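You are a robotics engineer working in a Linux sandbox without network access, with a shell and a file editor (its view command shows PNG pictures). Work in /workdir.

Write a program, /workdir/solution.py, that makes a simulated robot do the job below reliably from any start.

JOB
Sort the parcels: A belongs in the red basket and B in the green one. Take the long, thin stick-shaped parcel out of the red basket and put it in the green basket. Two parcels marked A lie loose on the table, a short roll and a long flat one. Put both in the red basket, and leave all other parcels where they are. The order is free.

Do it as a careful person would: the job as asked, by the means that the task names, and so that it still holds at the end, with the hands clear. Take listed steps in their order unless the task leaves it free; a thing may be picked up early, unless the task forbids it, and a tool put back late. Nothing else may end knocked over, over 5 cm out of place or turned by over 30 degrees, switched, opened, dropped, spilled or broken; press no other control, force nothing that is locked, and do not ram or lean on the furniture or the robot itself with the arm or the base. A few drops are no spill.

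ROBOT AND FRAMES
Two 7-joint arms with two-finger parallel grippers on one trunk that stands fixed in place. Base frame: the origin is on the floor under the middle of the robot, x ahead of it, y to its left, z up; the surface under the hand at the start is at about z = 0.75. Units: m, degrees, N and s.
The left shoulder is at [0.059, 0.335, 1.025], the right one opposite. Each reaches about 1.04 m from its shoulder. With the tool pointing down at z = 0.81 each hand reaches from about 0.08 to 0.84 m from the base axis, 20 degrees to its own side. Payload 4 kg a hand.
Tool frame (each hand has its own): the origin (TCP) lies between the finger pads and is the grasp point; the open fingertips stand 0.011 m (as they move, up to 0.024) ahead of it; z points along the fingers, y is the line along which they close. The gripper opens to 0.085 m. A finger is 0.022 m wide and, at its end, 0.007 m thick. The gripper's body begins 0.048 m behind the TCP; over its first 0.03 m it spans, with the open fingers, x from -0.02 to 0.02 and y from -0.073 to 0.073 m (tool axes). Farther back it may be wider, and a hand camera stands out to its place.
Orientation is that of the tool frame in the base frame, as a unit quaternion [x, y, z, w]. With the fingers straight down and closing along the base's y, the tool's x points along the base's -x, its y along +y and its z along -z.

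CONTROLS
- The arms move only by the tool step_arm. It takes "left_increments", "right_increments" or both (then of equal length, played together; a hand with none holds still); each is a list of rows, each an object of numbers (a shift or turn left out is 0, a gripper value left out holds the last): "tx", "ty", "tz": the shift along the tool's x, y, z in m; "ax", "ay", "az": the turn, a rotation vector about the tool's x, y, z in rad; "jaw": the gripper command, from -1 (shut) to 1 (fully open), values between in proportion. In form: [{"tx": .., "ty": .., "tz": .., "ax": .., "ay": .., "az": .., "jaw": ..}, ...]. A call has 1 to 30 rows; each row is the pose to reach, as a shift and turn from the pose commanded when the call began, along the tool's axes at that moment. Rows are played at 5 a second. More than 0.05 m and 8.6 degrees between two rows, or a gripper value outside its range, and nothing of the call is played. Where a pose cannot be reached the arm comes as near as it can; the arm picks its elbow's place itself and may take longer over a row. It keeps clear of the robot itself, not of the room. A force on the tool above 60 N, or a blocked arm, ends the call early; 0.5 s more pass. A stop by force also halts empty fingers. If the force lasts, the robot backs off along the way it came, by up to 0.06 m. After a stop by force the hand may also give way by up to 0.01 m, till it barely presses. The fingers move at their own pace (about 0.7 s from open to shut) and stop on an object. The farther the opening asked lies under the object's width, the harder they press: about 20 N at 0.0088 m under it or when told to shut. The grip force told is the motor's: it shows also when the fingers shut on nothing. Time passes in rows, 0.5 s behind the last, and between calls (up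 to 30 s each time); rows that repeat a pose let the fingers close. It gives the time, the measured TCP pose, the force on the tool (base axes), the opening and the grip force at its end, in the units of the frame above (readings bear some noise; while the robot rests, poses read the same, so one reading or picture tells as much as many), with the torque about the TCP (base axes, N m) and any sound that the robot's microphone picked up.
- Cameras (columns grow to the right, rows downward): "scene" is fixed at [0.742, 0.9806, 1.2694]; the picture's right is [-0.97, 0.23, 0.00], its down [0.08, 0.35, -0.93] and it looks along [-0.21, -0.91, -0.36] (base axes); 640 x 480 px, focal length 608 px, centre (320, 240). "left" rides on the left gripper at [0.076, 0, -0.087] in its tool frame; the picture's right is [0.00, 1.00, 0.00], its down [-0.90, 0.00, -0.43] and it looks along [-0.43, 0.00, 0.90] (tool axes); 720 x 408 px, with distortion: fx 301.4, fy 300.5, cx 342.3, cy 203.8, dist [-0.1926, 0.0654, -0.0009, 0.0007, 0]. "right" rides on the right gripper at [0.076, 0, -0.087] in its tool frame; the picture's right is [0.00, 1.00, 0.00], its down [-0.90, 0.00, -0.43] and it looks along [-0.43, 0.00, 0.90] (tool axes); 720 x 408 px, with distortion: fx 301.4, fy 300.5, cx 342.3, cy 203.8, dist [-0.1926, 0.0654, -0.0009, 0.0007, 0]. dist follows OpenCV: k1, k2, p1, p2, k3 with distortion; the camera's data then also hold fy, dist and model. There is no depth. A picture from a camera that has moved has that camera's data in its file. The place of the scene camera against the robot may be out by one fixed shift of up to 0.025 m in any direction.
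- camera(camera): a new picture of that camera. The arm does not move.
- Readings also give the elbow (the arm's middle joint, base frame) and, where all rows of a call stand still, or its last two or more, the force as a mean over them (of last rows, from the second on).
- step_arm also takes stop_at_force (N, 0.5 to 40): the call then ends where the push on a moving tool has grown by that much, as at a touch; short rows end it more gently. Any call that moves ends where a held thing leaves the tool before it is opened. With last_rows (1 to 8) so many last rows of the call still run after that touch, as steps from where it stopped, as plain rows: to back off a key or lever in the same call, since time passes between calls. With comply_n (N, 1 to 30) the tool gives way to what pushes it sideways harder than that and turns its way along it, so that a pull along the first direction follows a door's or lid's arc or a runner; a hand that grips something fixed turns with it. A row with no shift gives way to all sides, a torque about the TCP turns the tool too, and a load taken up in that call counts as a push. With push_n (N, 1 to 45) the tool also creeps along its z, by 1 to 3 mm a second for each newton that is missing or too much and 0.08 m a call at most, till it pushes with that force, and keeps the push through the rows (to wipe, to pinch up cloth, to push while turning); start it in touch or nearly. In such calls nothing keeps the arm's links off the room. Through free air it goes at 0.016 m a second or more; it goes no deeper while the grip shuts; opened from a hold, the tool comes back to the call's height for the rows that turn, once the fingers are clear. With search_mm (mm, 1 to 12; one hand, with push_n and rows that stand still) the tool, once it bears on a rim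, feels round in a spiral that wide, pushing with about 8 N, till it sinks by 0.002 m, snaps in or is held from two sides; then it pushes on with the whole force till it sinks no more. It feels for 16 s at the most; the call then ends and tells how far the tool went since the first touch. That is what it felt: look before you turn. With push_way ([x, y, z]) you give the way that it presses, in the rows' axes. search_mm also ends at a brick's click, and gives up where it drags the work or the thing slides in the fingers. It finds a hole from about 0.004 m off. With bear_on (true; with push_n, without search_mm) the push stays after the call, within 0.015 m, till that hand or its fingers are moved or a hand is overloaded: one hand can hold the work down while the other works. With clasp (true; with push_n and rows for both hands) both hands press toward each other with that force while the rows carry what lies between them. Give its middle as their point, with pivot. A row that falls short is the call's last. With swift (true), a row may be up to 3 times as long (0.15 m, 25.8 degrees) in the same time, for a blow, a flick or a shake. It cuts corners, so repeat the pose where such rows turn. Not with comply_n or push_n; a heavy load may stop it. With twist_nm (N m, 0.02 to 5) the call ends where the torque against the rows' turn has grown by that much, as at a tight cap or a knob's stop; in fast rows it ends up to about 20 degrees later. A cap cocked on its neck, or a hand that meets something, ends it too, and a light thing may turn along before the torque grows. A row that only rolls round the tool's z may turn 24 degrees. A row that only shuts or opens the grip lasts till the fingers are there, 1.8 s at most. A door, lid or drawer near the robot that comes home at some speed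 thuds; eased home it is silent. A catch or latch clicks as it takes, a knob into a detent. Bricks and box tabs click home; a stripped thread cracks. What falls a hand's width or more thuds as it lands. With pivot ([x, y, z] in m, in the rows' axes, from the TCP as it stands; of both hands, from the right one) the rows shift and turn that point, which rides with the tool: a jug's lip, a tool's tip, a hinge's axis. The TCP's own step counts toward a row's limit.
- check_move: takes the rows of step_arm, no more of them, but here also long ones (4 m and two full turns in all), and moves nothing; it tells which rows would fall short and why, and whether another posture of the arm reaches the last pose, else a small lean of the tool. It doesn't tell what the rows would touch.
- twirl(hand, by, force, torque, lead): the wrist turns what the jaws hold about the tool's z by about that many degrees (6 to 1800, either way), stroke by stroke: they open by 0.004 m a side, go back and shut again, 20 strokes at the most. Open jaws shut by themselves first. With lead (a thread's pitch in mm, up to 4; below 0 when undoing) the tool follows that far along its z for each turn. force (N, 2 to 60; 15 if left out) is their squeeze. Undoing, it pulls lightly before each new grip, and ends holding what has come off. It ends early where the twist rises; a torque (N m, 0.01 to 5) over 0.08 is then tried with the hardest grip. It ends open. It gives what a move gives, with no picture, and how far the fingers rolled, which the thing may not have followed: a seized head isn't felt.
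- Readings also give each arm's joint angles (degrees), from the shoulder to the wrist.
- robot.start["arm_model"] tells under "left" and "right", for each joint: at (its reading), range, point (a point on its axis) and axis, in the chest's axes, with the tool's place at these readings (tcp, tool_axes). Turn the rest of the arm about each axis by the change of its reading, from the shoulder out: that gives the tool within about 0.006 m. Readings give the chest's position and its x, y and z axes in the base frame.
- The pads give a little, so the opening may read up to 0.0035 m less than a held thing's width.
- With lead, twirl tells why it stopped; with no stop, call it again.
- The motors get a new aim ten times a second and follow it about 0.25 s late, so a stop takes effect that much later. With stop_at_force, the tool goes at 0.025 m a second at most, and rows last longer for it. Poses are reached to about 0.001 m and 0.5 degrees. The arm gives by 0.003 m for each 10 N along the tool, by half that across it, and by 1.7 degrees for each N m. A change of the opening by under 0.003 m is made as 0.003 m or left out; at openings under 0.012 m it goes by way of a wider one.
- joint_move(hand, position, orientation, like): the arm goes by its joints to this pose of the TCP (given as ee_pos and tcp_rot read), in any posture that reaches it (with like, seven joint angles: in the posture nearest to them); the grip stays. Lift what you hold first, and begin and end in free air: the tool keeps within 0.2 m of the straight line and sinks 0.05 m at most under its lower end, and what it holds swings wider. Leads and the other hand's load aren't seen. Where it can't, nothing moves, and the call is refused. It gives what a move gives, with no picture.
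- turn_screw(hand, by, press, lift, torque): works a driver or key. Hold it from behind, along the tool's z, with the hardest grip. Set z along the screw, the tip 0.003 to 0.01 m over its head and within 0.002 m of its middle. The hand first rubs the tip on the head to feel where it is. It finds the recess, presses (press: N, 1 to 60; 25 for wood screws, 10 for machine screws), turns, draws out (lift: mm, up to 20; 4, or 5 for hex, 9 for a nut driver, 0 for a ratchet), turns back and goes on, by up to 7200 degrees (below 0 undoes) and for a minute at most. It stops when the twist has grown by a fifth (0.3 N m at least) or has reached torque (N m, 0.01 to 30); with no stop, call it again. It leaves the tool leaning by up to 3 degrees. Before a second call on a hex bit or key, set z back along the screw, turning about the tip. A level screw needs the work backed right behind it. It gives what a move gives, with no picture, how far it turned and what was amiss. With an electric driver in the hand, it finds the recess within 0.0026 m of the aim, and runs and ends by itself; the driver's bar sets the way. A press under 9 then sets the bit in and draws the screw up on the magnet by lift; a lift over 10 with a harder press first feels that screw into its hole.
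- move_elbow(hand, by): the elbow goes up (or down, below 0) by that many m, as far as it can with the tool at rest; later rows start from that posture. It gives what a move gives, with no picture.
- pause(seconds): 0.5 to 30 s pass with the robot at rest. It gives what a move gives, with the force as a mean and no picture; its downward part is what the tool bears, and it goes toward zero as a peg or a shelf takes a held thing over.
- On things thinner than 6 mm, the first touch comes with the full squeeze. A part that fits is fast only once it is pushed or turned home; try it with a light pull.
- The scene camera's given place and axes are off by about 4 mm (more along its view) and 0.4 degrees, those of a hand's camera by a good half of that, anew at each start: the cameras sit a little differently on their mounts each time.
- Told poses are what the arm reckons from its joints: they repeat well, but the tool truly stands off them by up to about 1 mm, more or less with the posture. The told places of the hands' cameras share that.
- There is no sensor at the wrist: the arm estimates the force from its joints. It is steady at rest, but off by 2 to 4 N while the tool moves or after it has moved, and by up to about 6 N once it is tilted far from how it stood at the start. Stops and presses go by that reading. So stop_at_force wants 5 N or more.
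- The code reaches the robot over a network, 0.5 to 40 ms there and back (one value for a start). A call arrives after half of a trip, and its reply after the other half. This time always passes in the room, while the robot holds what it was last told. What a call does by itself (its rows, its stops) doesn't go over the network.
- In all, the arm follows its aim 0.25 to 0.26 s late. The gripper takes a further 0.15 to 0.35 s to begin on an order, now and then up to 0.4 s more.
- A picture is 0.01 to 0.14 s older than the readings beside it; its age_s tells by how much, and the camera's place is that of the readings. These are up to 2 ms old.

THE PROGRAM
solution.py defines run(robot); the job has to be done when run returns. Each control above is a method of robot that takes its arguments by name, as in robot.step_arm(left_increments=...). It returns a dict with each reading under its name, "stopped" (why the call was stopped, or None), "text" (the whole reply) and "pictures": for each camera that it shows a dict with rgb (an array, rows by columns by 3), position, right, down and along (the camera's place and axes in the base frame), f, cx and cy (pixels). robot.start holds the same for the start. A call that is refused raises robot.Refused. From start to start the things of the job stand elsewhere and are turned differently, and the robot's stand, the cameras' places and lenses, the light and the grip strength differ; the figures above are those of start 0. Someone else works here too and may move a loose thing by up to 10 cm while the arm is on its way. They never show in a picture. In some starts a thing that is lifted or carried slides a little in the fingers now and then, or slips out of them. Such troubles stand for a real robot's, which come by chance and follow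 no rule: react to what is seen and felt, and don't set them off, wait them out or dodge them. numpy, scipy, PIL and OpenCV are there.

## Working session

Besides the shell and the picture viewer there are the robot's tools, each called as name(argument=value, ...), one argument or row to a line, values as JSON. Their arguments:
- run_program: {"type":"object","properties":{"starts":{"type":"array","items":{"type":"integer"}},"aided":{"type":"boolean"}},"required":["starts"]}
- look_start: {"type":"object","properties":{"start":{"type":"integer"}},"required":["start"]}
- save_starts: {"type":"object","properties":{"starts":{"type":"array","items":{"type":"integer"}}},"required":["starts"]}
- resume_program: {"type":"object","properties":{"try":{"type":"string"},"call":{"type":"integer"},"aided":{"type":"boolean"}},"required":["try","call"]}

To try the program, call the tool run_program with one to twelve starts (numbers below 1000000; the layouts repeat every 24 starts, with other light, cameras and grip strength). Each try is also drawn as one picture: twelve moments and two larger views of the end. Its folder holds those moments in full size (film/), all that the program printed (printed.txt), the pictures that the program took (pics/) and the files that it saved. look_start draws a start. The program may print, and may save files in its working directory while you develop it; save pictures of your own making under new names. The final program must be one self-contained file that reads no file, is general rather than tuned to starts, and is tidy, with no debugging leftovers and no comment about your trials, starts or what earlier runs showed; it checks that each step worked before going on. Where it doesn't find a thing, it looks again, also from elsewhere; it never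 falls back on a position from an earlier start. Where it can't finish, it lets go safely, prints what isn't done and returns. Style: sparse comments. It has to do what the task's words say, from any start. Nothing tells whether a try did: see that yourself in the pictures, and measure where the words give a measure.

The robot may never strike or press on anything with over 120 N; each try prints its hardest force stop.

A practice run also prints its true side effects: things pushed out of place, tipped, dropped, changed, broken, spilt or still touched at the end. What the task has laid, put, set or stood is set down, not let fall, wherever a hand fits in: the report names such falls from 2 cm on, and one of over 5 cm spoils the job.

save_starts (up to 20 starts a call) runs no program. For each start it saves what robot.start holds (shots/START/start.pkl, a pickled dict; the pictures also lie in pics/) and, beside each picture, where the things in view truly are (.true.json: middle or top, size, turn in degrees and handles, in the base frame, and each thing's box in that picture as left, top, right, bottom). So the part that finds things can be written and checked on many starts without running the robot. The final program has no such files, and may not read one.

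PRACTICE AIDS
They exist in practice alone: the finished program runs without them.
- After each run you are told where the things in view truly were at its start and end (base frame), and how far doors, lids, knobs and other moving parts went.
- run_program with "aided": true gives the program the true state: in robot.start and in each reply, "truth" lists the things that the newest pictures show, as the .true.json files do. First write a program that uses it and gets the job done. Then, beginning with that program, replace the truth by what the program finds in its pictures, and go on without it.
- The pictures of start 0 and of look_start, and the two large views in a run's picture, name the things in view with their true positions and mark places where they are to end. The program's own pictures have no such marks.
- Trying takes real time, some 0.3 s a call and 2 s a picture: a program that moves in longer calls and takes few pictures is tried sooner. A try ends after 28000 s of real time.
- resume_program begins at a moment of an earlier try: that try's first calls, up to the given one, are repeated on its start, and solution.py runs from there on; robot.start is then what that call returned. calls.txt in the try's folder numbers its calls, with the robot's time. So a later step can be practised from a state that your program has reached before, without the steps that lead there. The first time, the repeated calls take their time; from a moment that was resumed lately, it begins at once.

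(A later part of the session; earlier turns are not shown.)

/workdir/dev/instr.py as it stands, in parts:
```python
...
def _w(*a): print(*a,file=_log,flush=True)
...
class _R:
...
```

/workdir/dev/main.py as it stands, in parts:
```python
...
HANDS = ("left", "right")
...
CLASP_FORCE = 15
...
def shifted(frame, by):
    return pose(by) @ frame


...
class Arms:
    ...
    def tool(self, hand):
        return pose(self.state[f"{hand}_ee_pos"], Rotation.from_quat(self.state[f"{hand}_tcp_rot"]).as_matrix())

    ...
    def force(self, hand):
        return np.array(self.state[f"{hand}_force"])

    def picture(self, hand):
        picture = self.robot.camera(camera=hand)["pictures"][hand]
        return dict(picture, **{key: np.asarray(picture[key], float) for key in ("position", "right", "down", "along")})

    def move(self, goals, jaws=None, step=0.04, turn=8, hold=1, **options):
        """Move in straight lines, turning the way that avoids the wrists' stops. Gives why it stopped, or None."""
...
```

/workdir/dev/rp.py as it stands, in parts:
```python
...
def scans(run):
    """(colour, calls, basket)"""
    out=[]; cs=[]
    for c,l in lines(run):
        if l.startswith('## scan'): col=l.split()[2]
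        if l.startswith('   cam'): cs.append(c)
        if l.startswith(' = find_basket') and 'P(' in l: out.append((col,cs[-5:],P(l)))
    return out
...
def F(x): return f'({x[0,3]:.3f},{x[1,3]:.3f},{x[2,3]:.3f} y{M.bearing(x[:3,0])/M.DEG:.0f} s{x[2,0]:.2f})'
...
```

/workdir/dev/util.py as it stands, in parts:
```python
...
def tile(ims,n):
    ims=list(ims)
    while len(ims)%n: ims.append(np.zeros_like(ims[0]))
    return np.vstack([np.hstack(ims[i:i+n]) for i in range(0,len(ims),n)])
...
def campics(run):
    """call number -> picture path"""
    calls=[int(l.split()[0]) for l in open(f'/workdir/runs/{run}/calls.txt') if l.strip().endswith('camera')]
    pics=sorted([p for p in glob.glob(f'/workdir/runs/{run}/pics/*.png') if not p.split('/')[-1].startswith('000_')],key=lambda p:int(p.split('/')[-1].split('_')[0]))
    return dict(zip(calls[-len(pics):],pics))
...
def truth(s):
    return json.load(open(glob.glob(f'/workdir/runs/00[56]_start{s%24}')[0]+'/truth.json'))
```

```bash
cd /workdir/dev; awk '/## carry_flat/{f=1} f' ../runs/016_start10/log.txt | grep -v '^   cam' | grep -v find_lying | cut -c1-460 | head -40; grep plan_clasp ../runs/016_start10/log.txt
```

```text
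## carry_flat {left:Grip(0.00 left T(0.124,0.000,0.014 y180 l0) w0.044 clasp),right:Grip(0.00 right T(-0.126,0.010,0.019 y-90 l29) w0.000 clasp)} P(0.648,0.263,0.810 y86 s0.00) call 533
   mv 534 1006.0 {left:T(0.481,0.477,0.935 y-94 l0),right:T(0.453,0.203,0.935 y-4 l29)} {left:0.044,right:0.000} {hold:2} -> T(0.482,0.476,0.935 y-94 l0) F[0.2, -0.3, 0.3] w0.0445 g0.0 j[-18, 25, 2, 96, -1, 59, 114] T(0.453,0.204,0.934 y-4 l29) F[-2.2, -0.7, 1.3] w0.0 g17.2 j[63, 46, -5, 65, 35, 63, -85] 
   mv 535 1007.5 {left:T(0.481,0.477,0.884 y-94 l0),right:T(0.453,0.203,0.889 y-4 l29)} None {step:0.020,hold:2} -> T(0.481,0.477,0.885 y-94 l0) F[0.7, -0.1, -0.7] w0.0445 g0.1 j[-18, 29, 2, 101, -1, 51, 115] T(0.453,0.203,0.888 y-3 l29) F[-0.2, 0.5, 0.6] w0.0 g17.1 j[64, 49, -4, 69, 36, 58, -88] 
 = confirm flat [left,right] -> P(0.473,0.340,0.760 y86 s0.00) 0.1s
   mv 538 1011.5 {left:T(0.482,0.476,0.809 y-94 l0),right:T(0.453,0.203,0.814 y-4 l29)} None {step:0.005,stop_at_force:7} -> T(0.482,0.477,0.809 y-94 l0) F[0.9, -0.1, -0.3] w0.0445 g0.0 j[-19, 36, 1, 105, -1, 39, 114] T(0.453,0.203,0.814 y-4 l29) F[-1.7, 0.1, 0.8] w0.0 g17.7 j[65, 54, -1, 72, 38, 50, -94] 
   mv 539 1013.8 {left:T(0.482,0.476,0.774 y-94 l0),right:T(0.453,0.203,0.779 y-4 l29)} None {step:0.005,stop_at_force:7} -> T(0.481,0.476,0.775 y-94 l0) F[1.1, 0.3, 0.3] w0.0445 g0.2 j[-18, 40, 1, 106, -1, 34, 114] T(0.454,0.203,0.779 y-4 l29) F[-0.2, -0.4, 1.0] w0.0 g17.1 j[65, 57, -1, 73, 41, 47, -97] 
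 = shows_wood  -> False 0.0s
   mv 541 1015.8 {left:T(0.481,0.466,0.774 y-94 l0),right:T(0.454,0.213,0.779 y-4 l29)} None {step:0.002} -> T(0.481,0.466,0.775 y-94 l0) F[0.7, -0.7, -0.4] w0.0445 g0.1 j[-17, 40, 1, 107, -1, 33, 113] T(0.454,0.213,0.778 y-4 l29) F[-0.8, 0.1, 0.4] w0.0 g17.1 j[65, 58, -2, 70, 40, 48, -96] 
   mv 542 1017.7 {left:T(0.481,0.466,0.775 y-94 l0),right:T(0.454,0.213,0.778 y-4 l29)} None {hold:6,clasp:True,push_n:15} -> T(0.482,0.464,0.776 y-93 l1) F[3.2, 14.7, -0.6] w0.0448 g0.1 j[-16, 40, 2, 107, 0, 33, 111] T(0.457,0.216,0.779 y-4 l29) F[-3.5, -12.7, 6.8] w0.0 g17.0 j[65, 60, -2, 67, 39, 51, -95] 
  TT long flat parcel [0.473, 0.339, 0.768] 87.0 2 [0.755, 0.782] call 543
   mv 543 1019.4 {left:T(0.480,0.464,0.787 y-93 l1),right:T(0.455,0.216,0.790 y-4 l29)} None {step:0.004,hold:3,clasp:True,push_n:15} -> T(0.480,0.463,0.786 y-93 l1) F[3.2, 15.3, -0.8] w0.0448 g1.0 j[-16, 38, 2, 108, 0, 34, 111] T(0.456,0.215,0.784 y-4 l29) F[-2.5, -14.6, 0.4] w0.0 g17.3 j[65, 59, -2, 67, 39, 52, -94] 
  TT long flat parcel [0.472, 0.341, 0.905] 87.0 1 [0.892, 0.918] call 544
   mv 544 1022.9 {left:T(0.480,0.464,0.922 y-93 l1),right:T(0.456,0.216,0.921 y-4 l29)} None {step:0.012,hold:3,clasp:True,push_n:15} -> T(0.479,0.465,0.922 y-93 l1) F[3.0, 14.7, -2.1] w0.0448 g0.3 j[-17, 25, 1, 99, 1, 55, 110] T(0.456,0.216,0.923 y-5 l29) F[-3.7, -15.0, -0.4] w0.0 g16.7 j[64, 50, -4, 60, 34, 66, -84] 
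  TT long flat parcel [0.647, 0.263, 0.903] 87.0 2 [0.889, 0.918] call 545
   mv 545 1026.8 {left:T(0.655,0.387,0.921 y-93 l1),right:T(0.630,0.139,0.922 y-5 l29)} None {step:0.014,hold:3,clasp:True,push_n:15} -> T(0.653,0.387,0.922 y-93 l1) F[2.5, 15.8, -1.2] w0.0448 g1.4 j[-5, 44, 0, 63, 2, 72, 97] T(0.632,0.139,0.920 y-5 l29) F[-2.7, -15.5, 0.3] w0.0 g17.3 j[47, 55, -5, 50, 32, 63, -66] 
 = confirm_basket red right flat P(0.648,0.264,0.904 y86 s0.00) -> None 0.1s
  TT long flat parcel [0.667, 0.277, 0.785] 94.0 14 [0.756, 0.814] call 547
  TT big parcel [0.779, 0.298, 0.786] -91.0 180 [0.754, 0.818] call 547
   mv 547 1030.3 {left:T(0.653,0.387,0.834 y-93 l1),right:T(0.632,0.139,0.832 y-5 l29)} None {step:0.008,hold:3,clasp:True,push_n:15} -> T(0.648,0.335,0.834 y-94 l0) F[0.5, 0.8, 0.3] w0.0445 g0.0 j[-1, 49, -2, 72, 2, 60, 94] T(0.633,0.189,0.836 y-4 l29) F[-0.7, -0.2, 1.2] w0.0 g17.7 j[50, 65, -4, 43, 32, 59, -69] the arm fell short
## unclasp 0.750 call 547
   mv 548 1032.2 {left:T(0.649,0.341,0.834 y-94 l0),right:T(0.632,0.183,0.836 y-4 l29)} None {step:0.001} -> T(0.649,0.341,0.833 y-94 l0) F[0.0, -0.2, 0.4] w0.0445 g0.1 j[-2, 49, -2, 71, 2, 60, 94] T(0.632,0.183,0.835 y-4 l29) F[-1.1, 0.8, 1.6] w0.0 g17.5 j[50, 64, -3, 45, 32, 57, -70] 
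   mv 549 1034.3 {left:T(0.649,0.341,0.935 y-94 l0),right:T(0.632,0.183,0.935 y-4 l29)} None {step:0.015} -> T(0.649,0.341,0.936 y-94 l0) F[0.0, -0.2, -0.2] w0.0445 g0.1 j[-2, 43, -2, 63, 2, 74, 94] T(0.633,0.183,0.934 y-4 l29) F[-2.0, 1.1, -0.4] w0.0 g17.3 j[50, 59, -4, 37, 29, 69, -63] 
!! carry_flat {left:Grip(0.00 left T(0.124,0.000,0.014 y180 l0) w0.044 clasp),right:Grip(0.00 right T(-0.126,0.010,0.019 y-90 l29) w0.000 clasp)} P(0.648,0.263,0.810 y86 s0.00) Setback('the arm fell short') call 549
## withdraw  call 549
   mv 550 1037.4 {left:T(0.440,0.470,1.100 y0 l0)} {left:0.085} {} -> T(0.440,0.470,1.101 y-0 l0) F[0.4, -0.6, 0.4] w0.0851 g0.1 j[-6, 13, 19, 83, -4, 86, 25] 
   mv 551 1041.7 {right:T(0.440,-0.470,1.100 y0 l0)} {right:0.085} {} -> T(0.436,-0.469,1.100 y-0 l0) F[0.0, 0.5, 0.9] w0.0851 g0.1 j[-22, 12, -2, 82, 0, 86, 20] 
## scan red call 551
   mv 552 1044.5 {left:T(0.667,0.253,1.014 y-8 l18)} {left:0.085} {hold:2} -> T(0.667,0.253,1.013 y-7 l18) F[0.8, 0.7, 0.7] w0.0851 g0.2 j[14, 31, 13, 74, -9, 58, 6] 
   mv 554 1045.8 {left:T(0.673,0.303,1.014 y-8 l18)} {left:0.085} {hold:2} -> T(0.673,0.303,1.014 y-8 l18) F[1.5, -1.3, -1.0] w0.0851 g0.0 j[8, 30, 12, 74, -10, 58, 12] 
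   mv 556 1047.2 {left:T(0.711,0.247,1.014 y-8 l18)} {left:0.085} {hold:2} -> T(0.711,0.247,1.014 y-8 l18) F[0.2, -1.7, -1.5] w0.0851 g0.0 j[13, 36, 12, 64, -9, 62, 6] 
   mv 558 1048.5 {left:T(0.660,0.203,1.014 y-8 l18)} {left:0.085} {hold:2} -> T(0.660,0.203,1.014 y-7 l18) F[-1.4, -0.9, 0.4] w0.0851 g0.1 j[20, 31, 13, 74, -7, 58, 0] 
   mv 560 1049.8 {left:T(0.622,0.259,1.014 y-8 l18)} {left:0.085} {hold:2} -> T(0.622,0.259,1.014 y-8 l18) F[0.0, -1.0, -0.4] w0.0851 g0.0 j[15, 24, 12, 85, -7, 54, 6] 
 = find_basket  -> P(0.712,0.247,0.858 y-91 s0.00) 0.2s
 = seek_in_basket flat red -> P(0.666,0.273,0.787 y-87 s0.00) 1.1s
 = locate flat -> P(0.666,0.273,0.787 y-87 s0.00) 1.1s
## deliver stick call 561
## scan green call 561
   mv 562 1055.8 {left:T(0.440,0.470,1.100 y0 l0)} {left:0.085} {} -> T(0.440,0.470,1.101 y0 l0) F[0.8, 0.1, 0.7] w0.0851 g0.0 j[-5, 13, 20, 82, -4, 86, 25] 
   mv 563 1058.9 {right:T(0.733,-0.172,1.008 y13 l26)} {right:0.085} {hold:2} -> T(0.733,-0.171,1.009 y13 l26) F[-0.9, 1.0, 0.0] w0.0851 g0.1 j[8, 37, -10, 67, 8, 50, -5] 
   mv 565 1060.3 {right:T(0.721,-0.123,1.008 y13 l26)} {right:0.085} {hold:2} -> T(0.721,-0.123,1.009 y14 l26) F[-1.6, 0.9, 0.2] w0.0851 g0.0 j[14, 37, -8, 67, 10, 51, -10] 
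 = plan_clasp  -> [{left:Grip(0.00 left T(0.124,0.000,0.014 y180 l0) w0.044 clasp),right:Grip(0.00 right T(-0.126,0.010,0.019 y-90 l29) w0.000 clasp)},P(0.648,0.263,0.810 y86 s0.00)] 1.5s
 = plan_clasp  -> [{left:Grip(0.00 left T(0.124,0.000,0.014 y180 l0) w0.044 clasp),right:Grip(0.00 right T(-0.126,0.010,0.019 y-90 l29) w0.000 clasp)},P(0.648,0.263,0.810 y86 s0.00)] 2.0s
```

```bash
cd /workdir/dev; cat util.py | head -60; ls ../runs/016_start10 ../runs/016_start10/film; python3 - <<'E'
from rp import *
for s in scans('016_start10')[:8]: print(s[0],s[1],F(s[2]))
for k,v in truth(10).items(): print(k,{a:b for a,b in v.items() if a in('centre','size','yaw','tilt')})
E
grep 'TT' ../runs/016_start10/log.txt | head -30
```

```text
import json,glob,pickle,numpy as np,cv2
def load(s):
    th={}
    for f in glob.glob(f'/workdir/shots/{s}/pics/*.true.json'):
        for t in json.load(open(f))['things']: th[t['name']]=t
    return pickle.load(open(f'/workdir/shots/{s}/start.pkl','rb')),th
def loadpic(p):
    c=json.load(open(p[:-4]+'.json')); c['rgb']=cv2.imread(p)[:,:,::-1].copy()
    for k in ('position','right','down','along'): c[k]=np.array(c[k])
    return c
def project(c,P):
    d=np.asarray(P,float)-c['position']
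    z=d@c['along']; zz=np.maximum(z,1e-3); x=d@c['right']/zz; y=d@c['down']/zz
    if c.get('dist') is not None:
        k1,k2,p1,p2,k3=c['dist']; r2=x*x+y*y
        k=1+r2*(k1+r2*(k2+r2*k3))
        x,y=x*k+2*p1*x*y+p2*(r2+2*x*x), y*k+p1*(r2+2*y*y)+2*p2*x*y
    u=c['f']*x+c['cx']; v=c.get('fy',c['f'])*y+c['cy']
    return np.stack([np.where(z>1e-3,u,-1e4),np.where(z>1e-3,v,-1e4)],-1)
def ortho(c,ctr,yaw,L,W,z,res):
    a=np.arange(-L/2,L/2,res); b=np.arange(W/2,-W/2,-res)
    A,B=np.meshgrid(a,b); cs,sn=np.cos(np.radians(yaw)),np.sin(np.radians(yaw))
    P=np.stack([ctr[0]+A*cs-B*sn,ctr[1]+A*sn+B*cs,np.full_like(A,z)],-1)
    uv=np.clip(project(c,P),-1e4,1e4).astype(np.float32)
    return cv2.remap(np.ascontiguousarray(c['rgb'][:,:,::-1]),uv[...,0],uv[...,1],cv2.INTER_CUBIC)
def tile(ims,n):
    ims=list(ims)
    while len(ims)%n: ims.append(np.zeros_like(ims[0]))
    return np.vstack([np.hstack(ims[i:i+n]) for i in range(0,len(ims),n)])
def dataset(s):
    r=glob.glob(f'/workdir/runs/00[56]_start{s}')[0]
    th=json.load(open(r+'/truth.json'))
    return {h:[loadpic(p) for p in sorted(glob.glob(r+f'/pics/*_{h}.png'))] for h in('left','right','scene')},th
GOOD=[s for s in range(24) if s not in(2,6,14,15,18)]
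import re
def campics(run):
    """call number -> picture path"""
    calls=[int(l.split()[0]) for l in open(f'/workdir/runs/{run}/calls.txt') if l.strip().endswith('camera')]
    pics=sorted([p for p in glob.glob(f'/workdir/runs/{run}/pics/*.png') if not p.split('/')[-1].startswith('000_')],key=lambda p:int(p.split('/')[-1].split('_')[0]))
    return dict(zip(calls[-len(pics):],pics))
def sheet(items,out='/tmp/v.png',n=2):
    ims=[]
    for run,c in items:
        im=cv2.resize(cv2.imread(campics(run)[c]),(720,408)); cv2.putText(im,f'{run} {c}',(5,20),0,.6,(0,255,255),2); ims.append(im)
    cv2.imwrite(out,tile(ims,n))
def toolof(p):
    R=np.stack([p['right'],p['down'],p['along']],1)@np.array([[0,1,0],[-.9026,0,-.4305],[-.4305,0,.9026]])
    T=np.eye(4); T[:3,:3]=R; T[:3,3]=p['position']-R@np.array([0.076,0,-0.087]); return T
def truth(s):
    return json.load(open(glob.glob(f'/workdir/runs/00[56]_start{s%24}')[0]+'/truth.json'))
../runs/016_start10:
calls.txt
film
film.png
log.txt
pics
printed.txt
solution.py

../runs/016_start10/film:
00_0s.png
01_63s.png
02_121s.png
03_185s.png
04_290s.png
05_450s.png
06_684s.png
07_893s.png
08_1103s.png
09_1291s.png
10_1593s.png
11_1907s.png
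green [11, 13, 15, 17, 19] (0.811,-0.153,0.851 y-89 s0.00)
red [22, 24, 26, 28, 30] (0.711,0.248,0.858 y89 s0.00)
green [43, 45, 47, 49, 51] (0.811,-0.153,0.851 y-89 s0.00)
red [54, 56, 58, 60, 62] (0.711,0.247,0.858 y-91 s0.00)
green [69, 71, 73, 75, 77] (0.811,-0.153,0.851 y-89 s0.00)
red [80, 82, 84, 86, 88] (0.711,0.247,0.858 y-91 s0.00)
green [95, 97, 99, 101, 103] (0.811,-0.153,0.851 y-89 s0.00)
red [106, 108, 110, 112, 114] (0.711,0.247,0.858 y-91 s0.00)
thin stick parcel {'centre': [0.694, 0.184, 0.766], 'size': [0.183, 0.029, 0.024], 'yaw': -20.0, 'tilt': 180}
green basket {'size': [0.32, 0.244], 'yaw': 91.0}
long flat parcel {'centre': [0.382, 0.582, 0.76], 'size': [0.227, 0.091, 0.02], 'yaw': 138.0, 'tilt': 0}
red basket {'size': [0.32, 0.244], 'yaw': -91.0}
short roll parcel {'centre': [0.446, 0.03, 0.761], 'size': [0.107, 0.029, 0.022], 'yaw': -36.0, 'tilt': 0}
small flat parcel {'centre': [0.63, 0.313, 0.761], 'size': [0.105, 0.055, 0.015], 'yaw': -109.0, 'tilt': 180}
parcel 2041 4531 {'centre': [0.753, -0.249, 0.775], 'size': [0.102, 0.073, 0.042], 'yaw': 95.0, 'tilt': 0}
big parcel {'centre': [0.774, 0.297, 0.786], 'size': [0.19, 0.126, 0.064], 'yaw': -92.0, 'tilt': 180}
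square parcel {'centre': [0.648, 0.126, 0.77], 'size': [0.077, 0.073, 0.032], 'yaw': -96.0, 'tilt': 180}
tiny parcel {'centre': [0.734, 0.119, 0.761], 'size': [0.073, 0.033, 0.014], 'yaw': -2.0, 'tilt': 180}
parcel 4253 8915 {'centre': [0.868, -0.248, 0.771], 'size': [0.109, 0.06, 0.034], 'yaw': 88.0, 'tilt': 0}
left drawer of the table {'centre': [0.498, 0.36, 0.655]}
right drawer of the table {'centre': [0.498, -0.24, 0.655]}
  TT thin stick parcel [0.695, 0.186, 0.912] -18.0 177 [0.899, 0.925] call 37
  TT thin stick parcel [0.743, 0.079, 0.912] -10.0 177 [0.899, 0.926] call 38
  TT thin stick parcel [0.747, 0.098, 0.783] 7.0 20 [0.749, 0.816] call 39
  TT thin stick parcel [0.723, 0.102, 0.766] 2.0 1 [0.754, 0.779] call 122
  TT tiny parcel [0.718, 0.158, 0.761] -14.0 180 [0.754, 0.768] call 122
  TT square parcel [0.626, 0.16, 0.77] -77.0 180 [0.754, 0.786] call 122
  TT thin stick parcel [0.684, 0.099, 0.766] 2.0 0 [0.754, 0.778] call 142
  TT thin stick parcel [0.681, 0.1, 0.766] 2.0 0 [0.754, 0.778] call 143
  TT thin stick parcel [0.705, 0.097, 0.766] 1.0 0 [0.754, 0.778] call 188
  TT thin stick parcel [0.683, 0.102, 0.766] 1.0 0 [0.754, 0.778] call 207
  TT thin stick parcel [0.68, 0.102, 0.766] 1.0 0 [0.754, 0.778] call 208
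  TT thin stick parcel [0.705, 0.102, 0.766] 1.0 0 [0.754, 0.778] call 227
  TT thin stick parcel [0.684, 0.099, 0.766] 2.0 0 [0.754, 0.778] call 273
  TT thin stick parcel [0.681, 0.1, 0.766] 2.0 0 [0.754, 0.778] call 274
  TT thin stick parcel [0.712, 0.097, 0.766] 0.0 0 [0.754, 0.778] call 292
  TT short roll parcel [0.447, 0.031, 0.919] -37.0 0 [0.908, 0.93] call 313
  TT short roll parcel [0.442, -0.044, 0.919] 0.0 1 [0.908, 0.93] call 314
  TT short roll parcel [0.442, -0.044, 0.773] 0.0 0 [0.762, 0.784] call 315
  TT short roll parcel [0.443, -0.045, 0.761] 0.0 1 [0.75, 0.772] call 316
  TT short roll parcel [0.443, -0.044, 0.92] -1.0 0 [0.909, 0.931] call 329
  TT short roll parcel [0.442, -0.044, 0.773] 0.0 0 [0.762, 0.784] call 331
  TT short roll parcel [0.443, -0.044, 0.761] 0.0 0 [0.75, 0.772] call 332
  TT short roll parcel [0.443, -0.047, 0.761] 0.0 0 [0.75, 0.772] call 344
  TT short roll parcel [0.39, -0.048, 0.846] 0.0 0 [0.835, 0.857] call 345
  TT short roll parcel [0.39, -0.047, 0.916] 0.0 0 [0.905, 0.927] call 346
  TT short roll parcel [0.537, 0.111, 0.915] 37.0 6 [0.899, 0.931] call 347
  TT short roll parcel [0.444, 0.052, 0.765] -156.0 90 [0.75, 0.779] call 348
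  TT short roll parcel [0.443, 0.054, 0.924] -157.0 90 [0.909, 0.938] call 369
  TT short roll parcel [0.429, 0.121, 0.923] -150.0 90 [0.909, 0.938] call 370
  TT short roll parcel [0.429, 0.121, 0.777] -150.0 90 [0.762, 0.792] call 371
```

```bash
cd /workdir/dev; sed -n 540,550p ../runs/016_start10/calls.txt; cat > x1.py <<'E'

def run(robot):
    robot=_R(robot); arms=Arms(robot)
    for k in range(11):
        arms.move({h: shifted(arms.tool(h), -0.008*Z) for h in HANDS}, step=0.008, hold=1, clasp=True, push_n=CLASP_FORCE)
        _w([ (t['centre'],t['yaw'],t.get('tilt')) for t in arms.state.get('truth',[]) if t['name'].startswith('long flat')])
        if k in (3,6): arms.picture('right'); arms.picture('left'); robot.camera(camera='scene')
        if abs(arms.force('left')[1])<4: break
E
cat main.py instr.py x1.py > ../solution.py
```

```text
540 1013.8 s camera
541 1015.8 s step_arm
542 1017.7 s step_arm
543 1019.4 s step_arm
544 1022.9 s step_arm
545 1026.8 s step_arm
546 1026.8 s camera
547 1030.3 s step_arm
548 1032.2 s step_arm
549 1034.3 s step_arm
550 1037.4 s step_arm
```

resume_program(
  try="016_start10",
  call=546,
  aided=true,
)

```text
start 10: the program ran to its end; ended at 1031 s after 7 calls; force stops 0; side effects: parcel stick was dropped, not set down; parcel flat was dropped, not set down; thin stick parcel was let fall 13 cm into its place; long flat parcel was let fall 7 cm into its place; picture: runs/017_start10/film.png
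truly, at the start (base frame, m): thin stick parcel middle [0.694, 0.184, 0.766], turned -20.0 degrees; green basket top [0.81, -0.153, 0.754], turned 91.0 degrees; long flat parcel middle [0.382, 0.582, 0.76], turned 138.0 degrees; red basket top [0.713, 0.245, 0.754], turned -91.0 degrees; short roll parcel middle [0.446, 0.03, 0.761], turned -36.0 degrees
truly, at the end (base frame, m): thin stick parcel middle [0.712, 0.097, 0.766], turned 0.0 degrees; green basket top [0.81, -0.153, 0.754], turned 91.0 degrees; long flat parcel middle [0.665, 0.24, 0.787], turned 100.0 degrees; red basket top [0.713, 0.245, 0.754], turned -91.0 degrees; short roll parcel middle [0.428, 0.136, 0.765], turned -150.0 degrees; square parcel middle [0.626, 0.155, 0.77], turned -81.0 degrees; small flat parcel middle [0.626, 0.312, 0.761], turned -106.0 degrees; red basket middle [0.713, 0.245, 0.81], turned -91.0 degrees; tiny parcel middle [0.719, 0.158, 0.761], turned -14.0 degrees; big parcel middle [0.777, 0.297, 0.786], turned -92.0 degrees; left drawer of the table middle [0.498, 0.36, 0.655], slid to 0.0 (shut 0.0, open 0.31); green basket middle [0.81, -0.153, 0.81], turned 91.0 degrees; parcel 2041 4531 middle [0.753, -0.249, 0.775], turned 95.0 degrees
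truly, parts that move: right drawer of the table slides from 0 (shut) to 310 (open) mm: 0 at the start, 0 to 0 on the way, 0 at the end; left drawer of the table slides from 0 (shut) to 310 (open) mm: 0 at the start, 0 to 0 on the way, 0 at the end
```

```bash
cd /workdir/dev; cat ../runs/017_start10/log.txt | sed 's/{left:T.*push_n:15}//' | cut -c1-300; ls ../runs/017_start10/pics; python3 - <<'E'
from util import *
fs=sorted(glob.glob('/workdir/runs/017_start10/pics/*.png'))[-3:]
print(fs)
cv2.imwrite('/tmp/v.png',tile([cv2.resize(cv2.imread(f),(720,408)) for f in fs]+[cv2.resize(cv2.imread(campics('016_start10')[546]),(720,408))],2))
E
```

```text
   mv 1 1028.0  -> T(0.653,0.387,0.913 y-93 l1) F[2.7, 13.9, -0.2] w0.0448 g0.8 j[-5, 45, 0, 64, 2, 71, 97] T(0.632,0.139,0.912 y-5 l29) F[-3.1, -13.5, 0.5] w0.0 g17.1 j[47, 55, -5, 50, 32, 62, -66] 
[([0.647, 0.263, 0.895], 87.0, 2)]
  TT long flat parcel [0.647, 0.263, 0.887] 87.0 2 [0.873, 0.901] call 2
   mv 2 1029.1  -> T(0.653,0.387,0.905 y-93 l1) F[3.9, 14.8, -0.2] w0.0448 g0.1 j[-5, 45, 0, 65, 2, 70, 97] T(0.632,0.139,0.904 y-5 l29) F[-3.4, -15.5, 1.1] w0.0 g17.3 j[47, 56, -5, 51, 32, 61, -67] 
[([0.647, 0.263, 0.887], 87.0, 2)]
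  TT long flat parcel [0.647, 0.263, 0.879] 87.0 2 [0.864, 0.893] call 3
   mv 3 1030.2  -> T(0.653,0.387,0.898 y-93 l1) F[4.0, 15.5, -0.6] w0.0448 g1.0 j[-5, 45, 0, 66, 2, 68, 97] T(0.632,0.139,0.896 y-5 l29) F[-3.2, -15.2, 0.3] w0.0 g17.5 j[47, 56, -4, 52, 32, 60, -67] 
[([0.647, 0.263, 0.879], 87.0, 2)]
  TT long flat parcel [0.665, 0.24, 0.787] 100.0 19 [0.757, 0.817] call 4
  TT square parcel [0.626, 0.155, 0.77] -81.0 180 [0.754, 0.786] call 4
  TT small flat parcel [0.626, 0.312, 0.761] -106.0 180 [0.754, 0.769] call 4
  TT big parcel [0.777, 0.297, 0.786] -92.0 180 [0.754, 0.818] call 4
   mv 4 1031.3  -> T(0.652,0.373,0.889 y-94 l0) F[1.4, -0.6, -0.2] w0.0445 g0.1 j[-5, 46, -1, 66, 1, 68, 98] T(0.628,0.151,0.891 y-5 l29) F[-1.7, 0.9, 1.4] w0.0 g17.4 j[48, 56, -5, 52, 32, 59, -68] 
[([0.665, 0.24, 0.787], 100.0, 19)]
   cam 5 right [0.6521, 0.149, 1.0027]
   cam 6 left [0.6456, 0.2971, 0.9767]
   cam 7 scene [0.0913, 1.1479, 1.2864]
600_right.json
600_right.png
605_right.json
605_right.png
606_left.json
606_left.png
607_scene.json
607_scene.png
['/workdir/runs/017_start10/pics/605_right.png', '/workdir/runs/017_start10/pics/606_left.png', '/workdir/runs/017_start10/pics/607_scene.png']
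```

View /tmp/v.png

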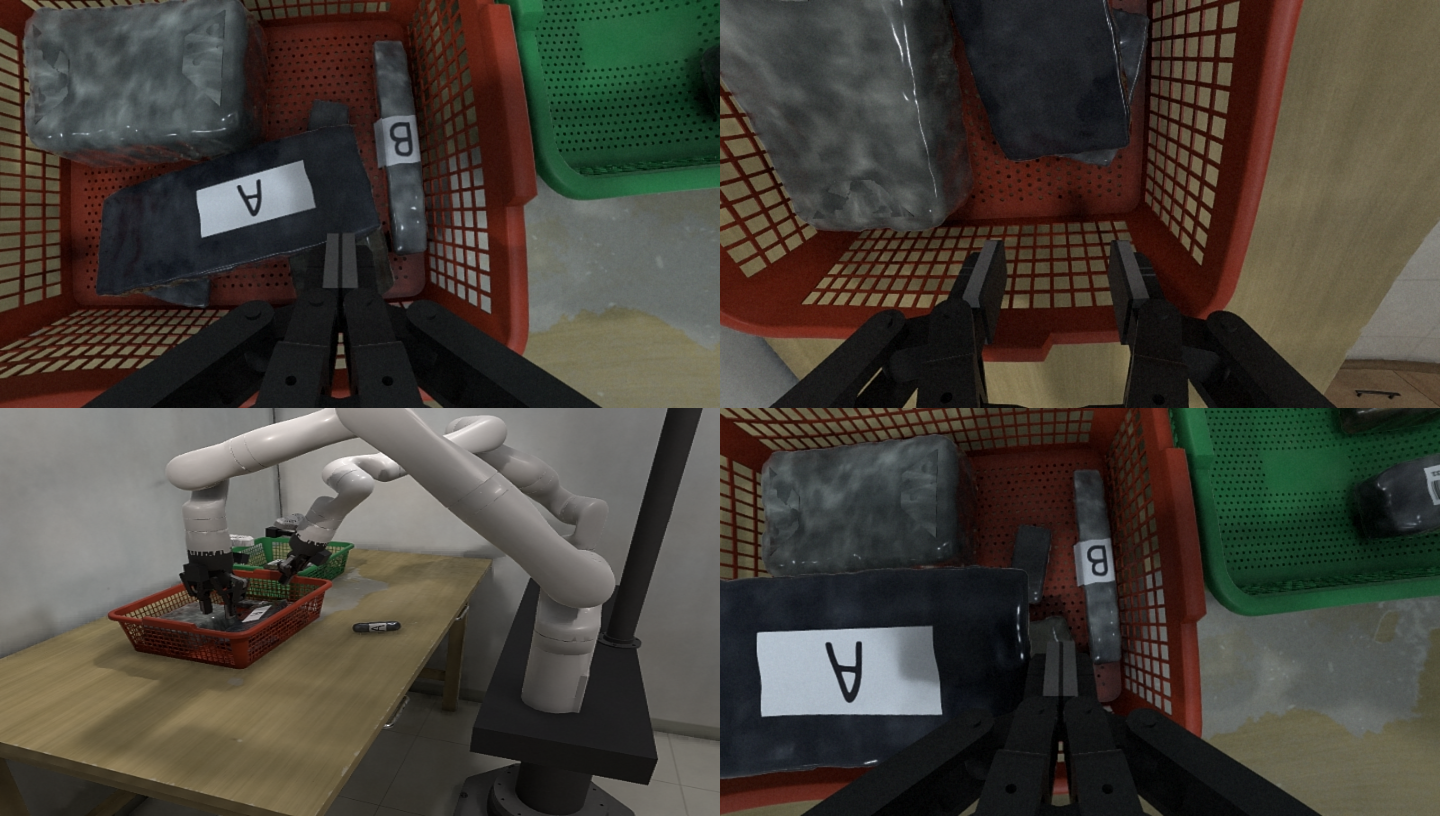

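```bash
cd /workdir/dev; cat > x1.py <<'E'

def run(robot):
    robot=_R(robot); arms=Arms(robot)
    for k in range(11):
        arms.move({h: shifted(arms.tool(h), 0.004*Z) for h in HANDS}, step=0.008, hold=1, clasp=True, push_n=22)
        _w([ (t['centre'],t['yaw'],t.get('tilt')) for t in arms.state.get('truth',[]) if t['name'].startswith('long flat')])
        if abs(arms.force('left')[1])<4: _w(arms.state['text']); break
E
cat main.py instr.py x1.py > ../solution.py
```

```text
(no output)
```

resume_program(
  try="016_start10",
  call=546,
  aided=true,
)

```text
start 10: the program ran to its end; ended at 1029 s after 2 calls; force stops 0; side effects: parcel stick was dropped, not set down; parcel flat was dropped, not set down; thin stick parcel was let fall 13 cm into its place; long flat parcel was let fall 12 cm into its place; picture: runs/018_start10/film.png
truly, at the start (base frame, m): thin stick parcel middle [0.694, 0.184, 0.766], turned -20.0 degrees; green basket top [0.81, -0.153, 0.754], turned 91.0 degrees; long flat parcel middle [0.382, 0.582, 0.76], turned 138.0 degrees; red basket top [0.713, 0.245, 0.754], turned -91.0 degrees; short roll parcel middle [0.446, 0.03, 0.761], turned -36.0 degrees
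truly, at the end (base frame, m): thin stick parcel middle [0.712, 0.097, 0.766], turned 0.0 degrees; green basket top [0.81, -0.153, 0.754], turned 91.0 degrees; long flat parcel middle [0.667, 0.267, 0.786], turned 89.0 degrees; red basket top [0.713, 0.245, 0.754], turned -91.0 degrees; short roll parcel middle [0.428, 0.136, 0.765], turned -150.0 degrees; square parcel middle [0.629, 0.153, 0.77], turned -80.0 degrees; small flat parcel middle [0.63, 0.313, 0.761], turned -109.0 degrees; red basket middle [0.713, 0.245, 0.81], turned -91.0 degrees; tiny parcel middle [0.718, 0.158, 0.761], turned -14.0 degrees; big parcel middle [0.774, 0.297, 0.786], turned -91.0 degrees; left drawer of the table middle [0.498, 0.36, 0.655], slid to 0.0 (shut 0.0, open 0.31); green basket middle [0.81, -0.153, 0.81], turned 91.0 degrees
truly, parts that move: left drawer of the table slides from 0 (shut) to 310 (open) mm: 0 at the start, 0 to 0 on the way, 0 at the end
```

```bash
cd /workdir/dev; cat ../runs/018_start10/log.txt | sed 's/{left:T.*push_n:22}//; s/ j\[[^]]*\]//g' | cut -c1-200 | head -50
```

```text
   mv 1 1027.8  -> T(0.653,0.387,0.926 y-93 l2) F[3.6, 19.1, -1.0] w0.0448 g0.8 T(0.633,0.140,0.924 y-5 l29) F[-3.5, -18.4, 0.1] w0.0 g17.6 
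[([0.648, 0.263, 0.907], 88.0, 2)]
  TT long flat parcel [0.667, 0.267, 0.786] 89.0 19 [0.751, 0.82] call 2
  TT square parcel [0.629, 0.153, 0.77] -80.0 180 [0.754, 0.786] call 2
   mv 2 1028.7  -> T(0.652,0.367,0.929 y-94 l0) F[1.2, -1.1, 0.4] w0.0445 g0.2 T(0.629,0.157,0.931 y-4 l29) F[-0.7, 0.2, 0.7] w0.0 g17.5 the arm fell short
[([0.667, 0.267, 0.786], 89.0, 19)]
t: 1028.7
left_ee_pos: [0.6518, 0.3674, 0.9295]
left_tcp_rot: [-0.681, 0.733, -0.001, 0.002]
left_force: [1.2, -1.1, 0.4]
left_wrist_torque: [0.14, 0.17, -0.03]
left_width: 0.0445
left_finger_force: 0.2
left_joint angles: [-4.3, 43.8, -1.3, 62.9, 1.0, 73.1, 97.3]
left_elbow: [0.35, 0.357, 1.329]
right_ee_pos: [0.6286, 0.1574, 0.9315]
right_tcp_rot: [0.968, -0.038, 0.248, 0.011]
right_force: [-0.7, 0.2, 0.7]
right_wrist_torque: [0.09, -0.39, -0.07]
right_width: 0.0
right_finger_force: 17.5
right_joint angles: [47.9, 55.4, -5.6, 46.2, 31.1, 64.5, -65.1]
right_elbow: [0.296, -0.0771, 1.265]
left joints allow a turn about the tool's z of: [100.0, -250.0]
right joints allow a turn about the tool's z of: [130.0, -250.0]
chest position: [-0.0001, 0.0001, 1.0249]
chest axes: [[1.0, 0.0, 0.0], [0.0, 1.0, 0.0], [0.0, 0.0, 1.0]]
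```

```bash
cd /workdir/dev; cat > x1.py <<'E'

def run(robot):
    robot=_R(robot); arms=Arms(robot)
    for k in range(11):
        arms.picture('left'); arms.picture('right')
        arms.move({h: shifted(arms.tool(h), -0.004*Z) for h in HANDS}, step=0.008, hold=0, clasp=True, push_n=15)
        _w([ (t['centre'],t['yaw'],t.get('tilt')) for t in arms.state.get('truth',[]) if t['name'].startswith('long flat')], arms.state['left_wrist_torque'], arms.state['right_wrist_torque'])
        if abs(arms.force('left')[1])<4: break
E
cat main.py instr.py x1.py > ../solution.py
```

```text
(no output)
```

resume_program(
  try="016_start10",
  call=546,
  aided=true,
)

```text
start 10: the program ran to its end; ended at 1033 s after 24 calls; force stops 0; side effects: parcel stick was dropped, not set down; parcel flat was dropped, not set down; thin stick parcel was let fall 13 cm into its place; long flat parcel was let fall 8 cm into its place; picture: runs/019_start10/film.png
truly, at the start (base frame, m): thin stick parcel middle [0.694, 0.184, 0.766], turned -20.0 degrees; green basket top [0.81, -0.153, 0.754], turned 91.0 degrees; long flat parcel middle [0.382, 0.582, 0.76], turned 138.0 degrees; red basket top [0.713, 0.245, 0.754], turned -91.0 degrees; short roll parcel middle [0.446, 0.03, 0.761], turned -36.0 degrees
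truly, at the end (base frame, m): thin stick parcel middle [0.712, 0.097, 0.766], turned 0.0 degrees; green basket top [0.81, -0.153, 0.754], turned 91.0 degrees; long flat parcel middle [0.65, 0.244, 0.796], turned 85.0 degrees; red basket top [0.713, 0.245, 0.754], turned -91.0 degrees; short roll parcel middle [0.428, 0.136, 0.765], turned -150.0 degrees; square parcel middle [0.626, 0.159, 0.77], turned -78.0 degrees; small flat parcel middle [0.63, 0.313, 0.761], turned -109.0 degrees; red basket middle [0.713, 0.245, 0.81], turned -91.0 degrees; tiny parcel middle [0.718, 0.158, 0.761], turned -14.0 degrees; big parcel middle [0.774, 0.297, 0.786], turned -92.0 degrees; left drawer of the table middle [0.498, 0.36, 0.655], slid to 0.0 (shut 0.0, open 0.31); green basket middle [0.81, -0.153, 0.81], turned 91.0 degrees; parcel 2041 4531 middle [0.753, -0.249, 0.775], turned 95.0 degrees
truly, parts that move: left drawer of the table slides from 0 (shut) to 310 (open) mm: 0 at the start, 0 to 0 on the way, 0 at the end
```

```bash
cd /workdir/dev; cat ../runs/019_start10/log.txt | grep -v cam | sed 's/{left:T.*push_n:15}//; s/ j\[[^]]*\]//g' | cut -c1-200 | head -50; python3 - <<'E'
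from util import *
L=sorted(glob.glob('/workdir/runs/019_start10/pics/*left.png')); R=sorted(glob.glob('/workdir/runs/019_start10/pics/*right.png'))
print(len(L),len(R))
cr=lambda f:cv2.resize(np.clip((cv2.imread(f)[130:334,170:530]/255.)**.55*255,0,255).astype(np.uint8),None,fx=2,fy=2,interpolation=cv2.INTER_CUBIC)
cv2.imwrite('/tmp/v.png',tile([cr(f) for f in (L[0],R[-len(L)],L[-1],R[-1])],2))
E
```

```text
  TT long flat parcel [0.647, 0.263, 0.9] 87.0 2 [0.885, 0.914] call 3
   mv 3 1027.6  -> T(0.653,0.387,0.918 y-93 l1) F[2.5, 14.9, -0.3] w0.0448 g0.7 T(0.631,0.140,0.916 y-5 l29) F[-2.5, -13.6, 0.8] w0.0 g17.2 
[([0.647, 0.263, 0.9], 87.0, 2)] [0.38, -0.08, 0.54] [-0.32, -0.1, -0.09]
  TT long flat parcel [0.646, 0.263, 0.895] 87.0 2 [0.881, 0.91] call 6
   mv 6 1028.5  -> T(0.653,0.387,0.914 y-93 l1) F[2.5, 15.3, 0.4] w0.0448 g0.8 T(0.631,0.140,0.912 y-5 l29) F[-3.7, -14.4, -0.4] w0.0 g17.3 
[([0.646, 0.263, 0.895], 87.0, 2)] [0.42, -0.1, 0.65] [-0.32, -0.34, 0.0]
  TT long flat parcel [0.647, 0.263, 0.891] 87.0 2 [0.877, 0.906] call 9
   mv 9 1029.2  -> T(0.653,0.387,0.910 y-93 l1) F[3.5, 15.5, -0.4] w0.0448 g1.2 T(0.631,0.140,0.908 y-5 l29) F[-2.8, -14.9, 0.7] w0.0 g17.4 
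[([0.647, 0.263, 0.891], 87.0, 2)] [0.26, 0.0, 0.48] [-0.19, -0.11, -0.03]
  TT long flat parcel [0.646, 0.263, 0.887] 87.0 2 [0.872, 0.901] call 12
   mv 12 1030.0  -> T(0.653,0.387,0.905 y-93 l1) F[3.7, 15.8, -0.1] w0.0448 g0.9 T(0.631,0.140,0.904 y-5 l29) F[-2.7, -14.8, 0.2] w0.0 g16.9 
[([0.646, 0.263, 0.887], 87.0, 2)] [0.28, 0.03, 0.51] [-0.22, -0.08, -0.01]
  TT long flat parcel [0.647, 0.263, 0.883] 87.0 2 [0.868, 0.897] call 15
   mv 15 1030.8  -> T(0.654,0.387,0.901 y-93 l1) F[3.2, 15.4, -0.1] w0.0448 g1.1 T(0.631,0.140,0.899 y-5 l29) F[-2.6, -14.5, 0.5] w0.0 g17.2 
[([0.647, 0.263, 0.883], 87.0, 2)] [0.38, 0.01, 0.45] [-0.27, -0.09, -0.03]
  TT long flat parcel [0.647, 0.263, 0.879] 87.0 2 [0.864, 0.893] call 18
   mv 18 1031.5  -> T(0.653,0.387,0.897 y-93 l1) F[4.0, 15.4, -0.5] w0.0448 g1.1 T(0.631,0.139,0.895 y-5 l29) F[-3.6, -14.2, 1.1] w0.0 g17.4 
[([0.647, 0.263, 0.879], 87.0, 2)] [0.37, 0.11, 0.63] [-0.33, -0.22, -0.15]
  TT long flat parcel [0.647, 0.263, 0.875] 87.0 2 [0.86, 0.889] call 21
   mv 21 1032.3  -> T(0.653,0.387,0.893 y-93 l1) F[3.8, 15.0, -0.7] w0.0448 g0.7 T(0.631,0.139,0.892 y-5 l29) F[-3.9, -14.6, 1.7] w0.0 g17.1 
[([0.647, 0.263, 0.875], 87.0, 2)] [0.32, 0.05, 0.62] [-0.21, -0.19, -0.12]
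  TT long flat parcel [0.648, 0.244, 0.795] 85.0 2 [0.781, 0.809] call 24
   mv 24 1033.1  -> T(0.652,0.368,0.889 y-94 l0) F[0.5, -3.0, 0.9] w0.0445 g0.0 T(0.626,0.155,0.893 y-4 l29) F[-2.4, 3.2, 1.7] w0.0 g17.0 
[([0.648, 0.244, 0.795], 85.0, 2)] [0.28, 0.11, -0.07] [-0.19, -0.36, -0.3]
8 9
```

View /tmp/v.png

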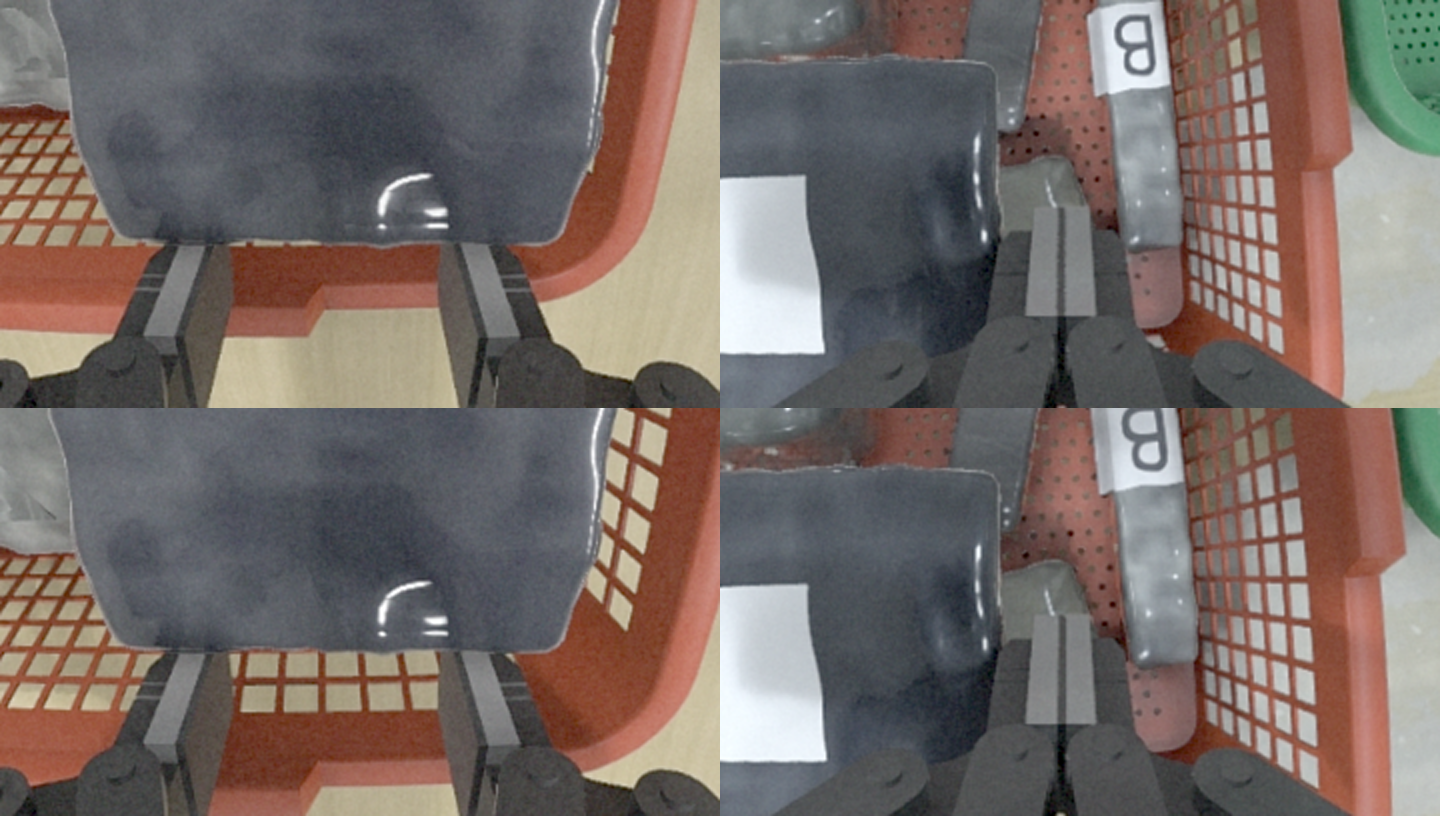

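```bash
cd /workdir/dev; python3 - <<'E'
from util import *
L=sorted(glob.glob('/workdir/runs/019_start10/pics/*left.png')); R=sorted(glob.glob('/workdir/runs/019_start10/pics/*right.png'))[1:]
def cen(f,x0,x1,y0,y1,th):
    g=cv2.imread(f)[y0:y1,x0:x1].min(2).astype(float); w=np.clip(g-th,0,40); yy,xx=np.indices(g.shape); return np.round([(w*xx).sum()/w.sum()+x0,(w*yy).sum()/w.sum()+y0,w.sum()/40],1)
for l,r in zip(L,R): print(cen(l,352,400,210,248,90),cen(r,20,240,205,320,70))
E
cat > x1.py <<'E'

def run(robot):
    robot=_R(robot); arms=Arms(robot)
    for k in range(4):
        arms.state=robot.pause(seconds=10); arms.picture('right'); _w('pause',arms.force('left'),arms.force('right'))
    for k in range(20):
        arms.move({h: shifted(arms.tool(h), 0.002*Z) for h in HANDS}, step=0.008, hold=0, clasp=True, push_n=15)
        _w([ (t['centre'],t['yaw'],t.get('tilt')) for t in arms.state.get('truth',[]) if t['name'].startswith('long flat')], arms.state['left_wrist_torque'], arms.state['right_wrist_torque'])
        if abs(arms.force('left')[1])<4: break
E
cat main.py instr.py x1.py > ../solution.py
```

```text
[374.1 230.2 186. ] [  128.7   263.7 14724.8]
[374.4 231.  190.9] [  129.4   263.1 14574.3]
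[374.2 230.1 175.8] [  129.2   263.6 14721.2]
[374.2 230.3 172.4] [  129.4   263.4 14714.1]
[374.3 230.5 180.2] [  129.8   263.5 14614.5]
[374.3 230.5 168.2] [  129.6   263.5 14677.3]
[374.  230.5 158.4] [  129.8   263.7 14633.7]
[374.2 230.6 172.9] [  129.9   263.7 14663.7]
```

resume_program(
  try="016_start10",
  call=546,
  aided=true,
)

```text
start 10: the program ran to its end; ended at 1083 s after 28 calls; force stops 0; side effects: parcel flat is still touched; parcel stick was dropped, not set down; thin stick parcel was let fall 13 cm into its place; picture: runs/020_start10/film.png
truly, at the start (base frame, m): thin stick parcel middle [0.694, 0.184, 0.766], turned -20.0 degrees; green basket top [0.81, -0.153, 0.754], turned 91.0 degrees; long flat parcel middle [0.382, 0.582, 0.76], turned 138.0 degrees; red basket top [0.713, 0.245, 0.754], turned -91.0 degrees; short roll parcel middle [0.446, 0.03, 0.761], turned -36.0 degrees
truly, at the end (base frame, m): thin stick parcel middle [0.712, 0.097, 0.766], turned 0.0 degrees; green basket top [0.81, -0.153, 0.754], turned 91.0 degrees; long flat parcel middle [0.647, 0.263, 0.943], turned 87.0 degrees; red basket top [0.713, 0.245, 0.754], turned -91.0 degrees; short roll parcel middle [0.428, 0.136, 0.765], turned -150.0 degrees; square parcel middle [0.626, 0.16, 0.77], turned -77.0 degrees; small flat parcel middle [0.63, 0.313, 0.761], turned -109.0 degrees; red basket middle [0.713, 0.245, 0.81], turned -91.0 degrees; tiny parcel middle [0.718, 0.158, 0.761], turned -14.0 degrees; big parcel middle [0.774, 0.297, 0.786], turned -92.0 degrees; left drawer of the table middle [0.498, 0.36, 0.655], slid to 0.0 (shut 0.0, open 0.31); green basket middle [0.81, -0.153, 0.81], turned 91.0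 degrees; parcel 2041 4531 middle [0.753, -0.249, 0.775], turned 95.0 degrees
truly, parts that move: left drawer of the table slides from 0 (shut) to 310 (open) mm: 0 at the start, 0 to 0 on the way, 0 at the end
```

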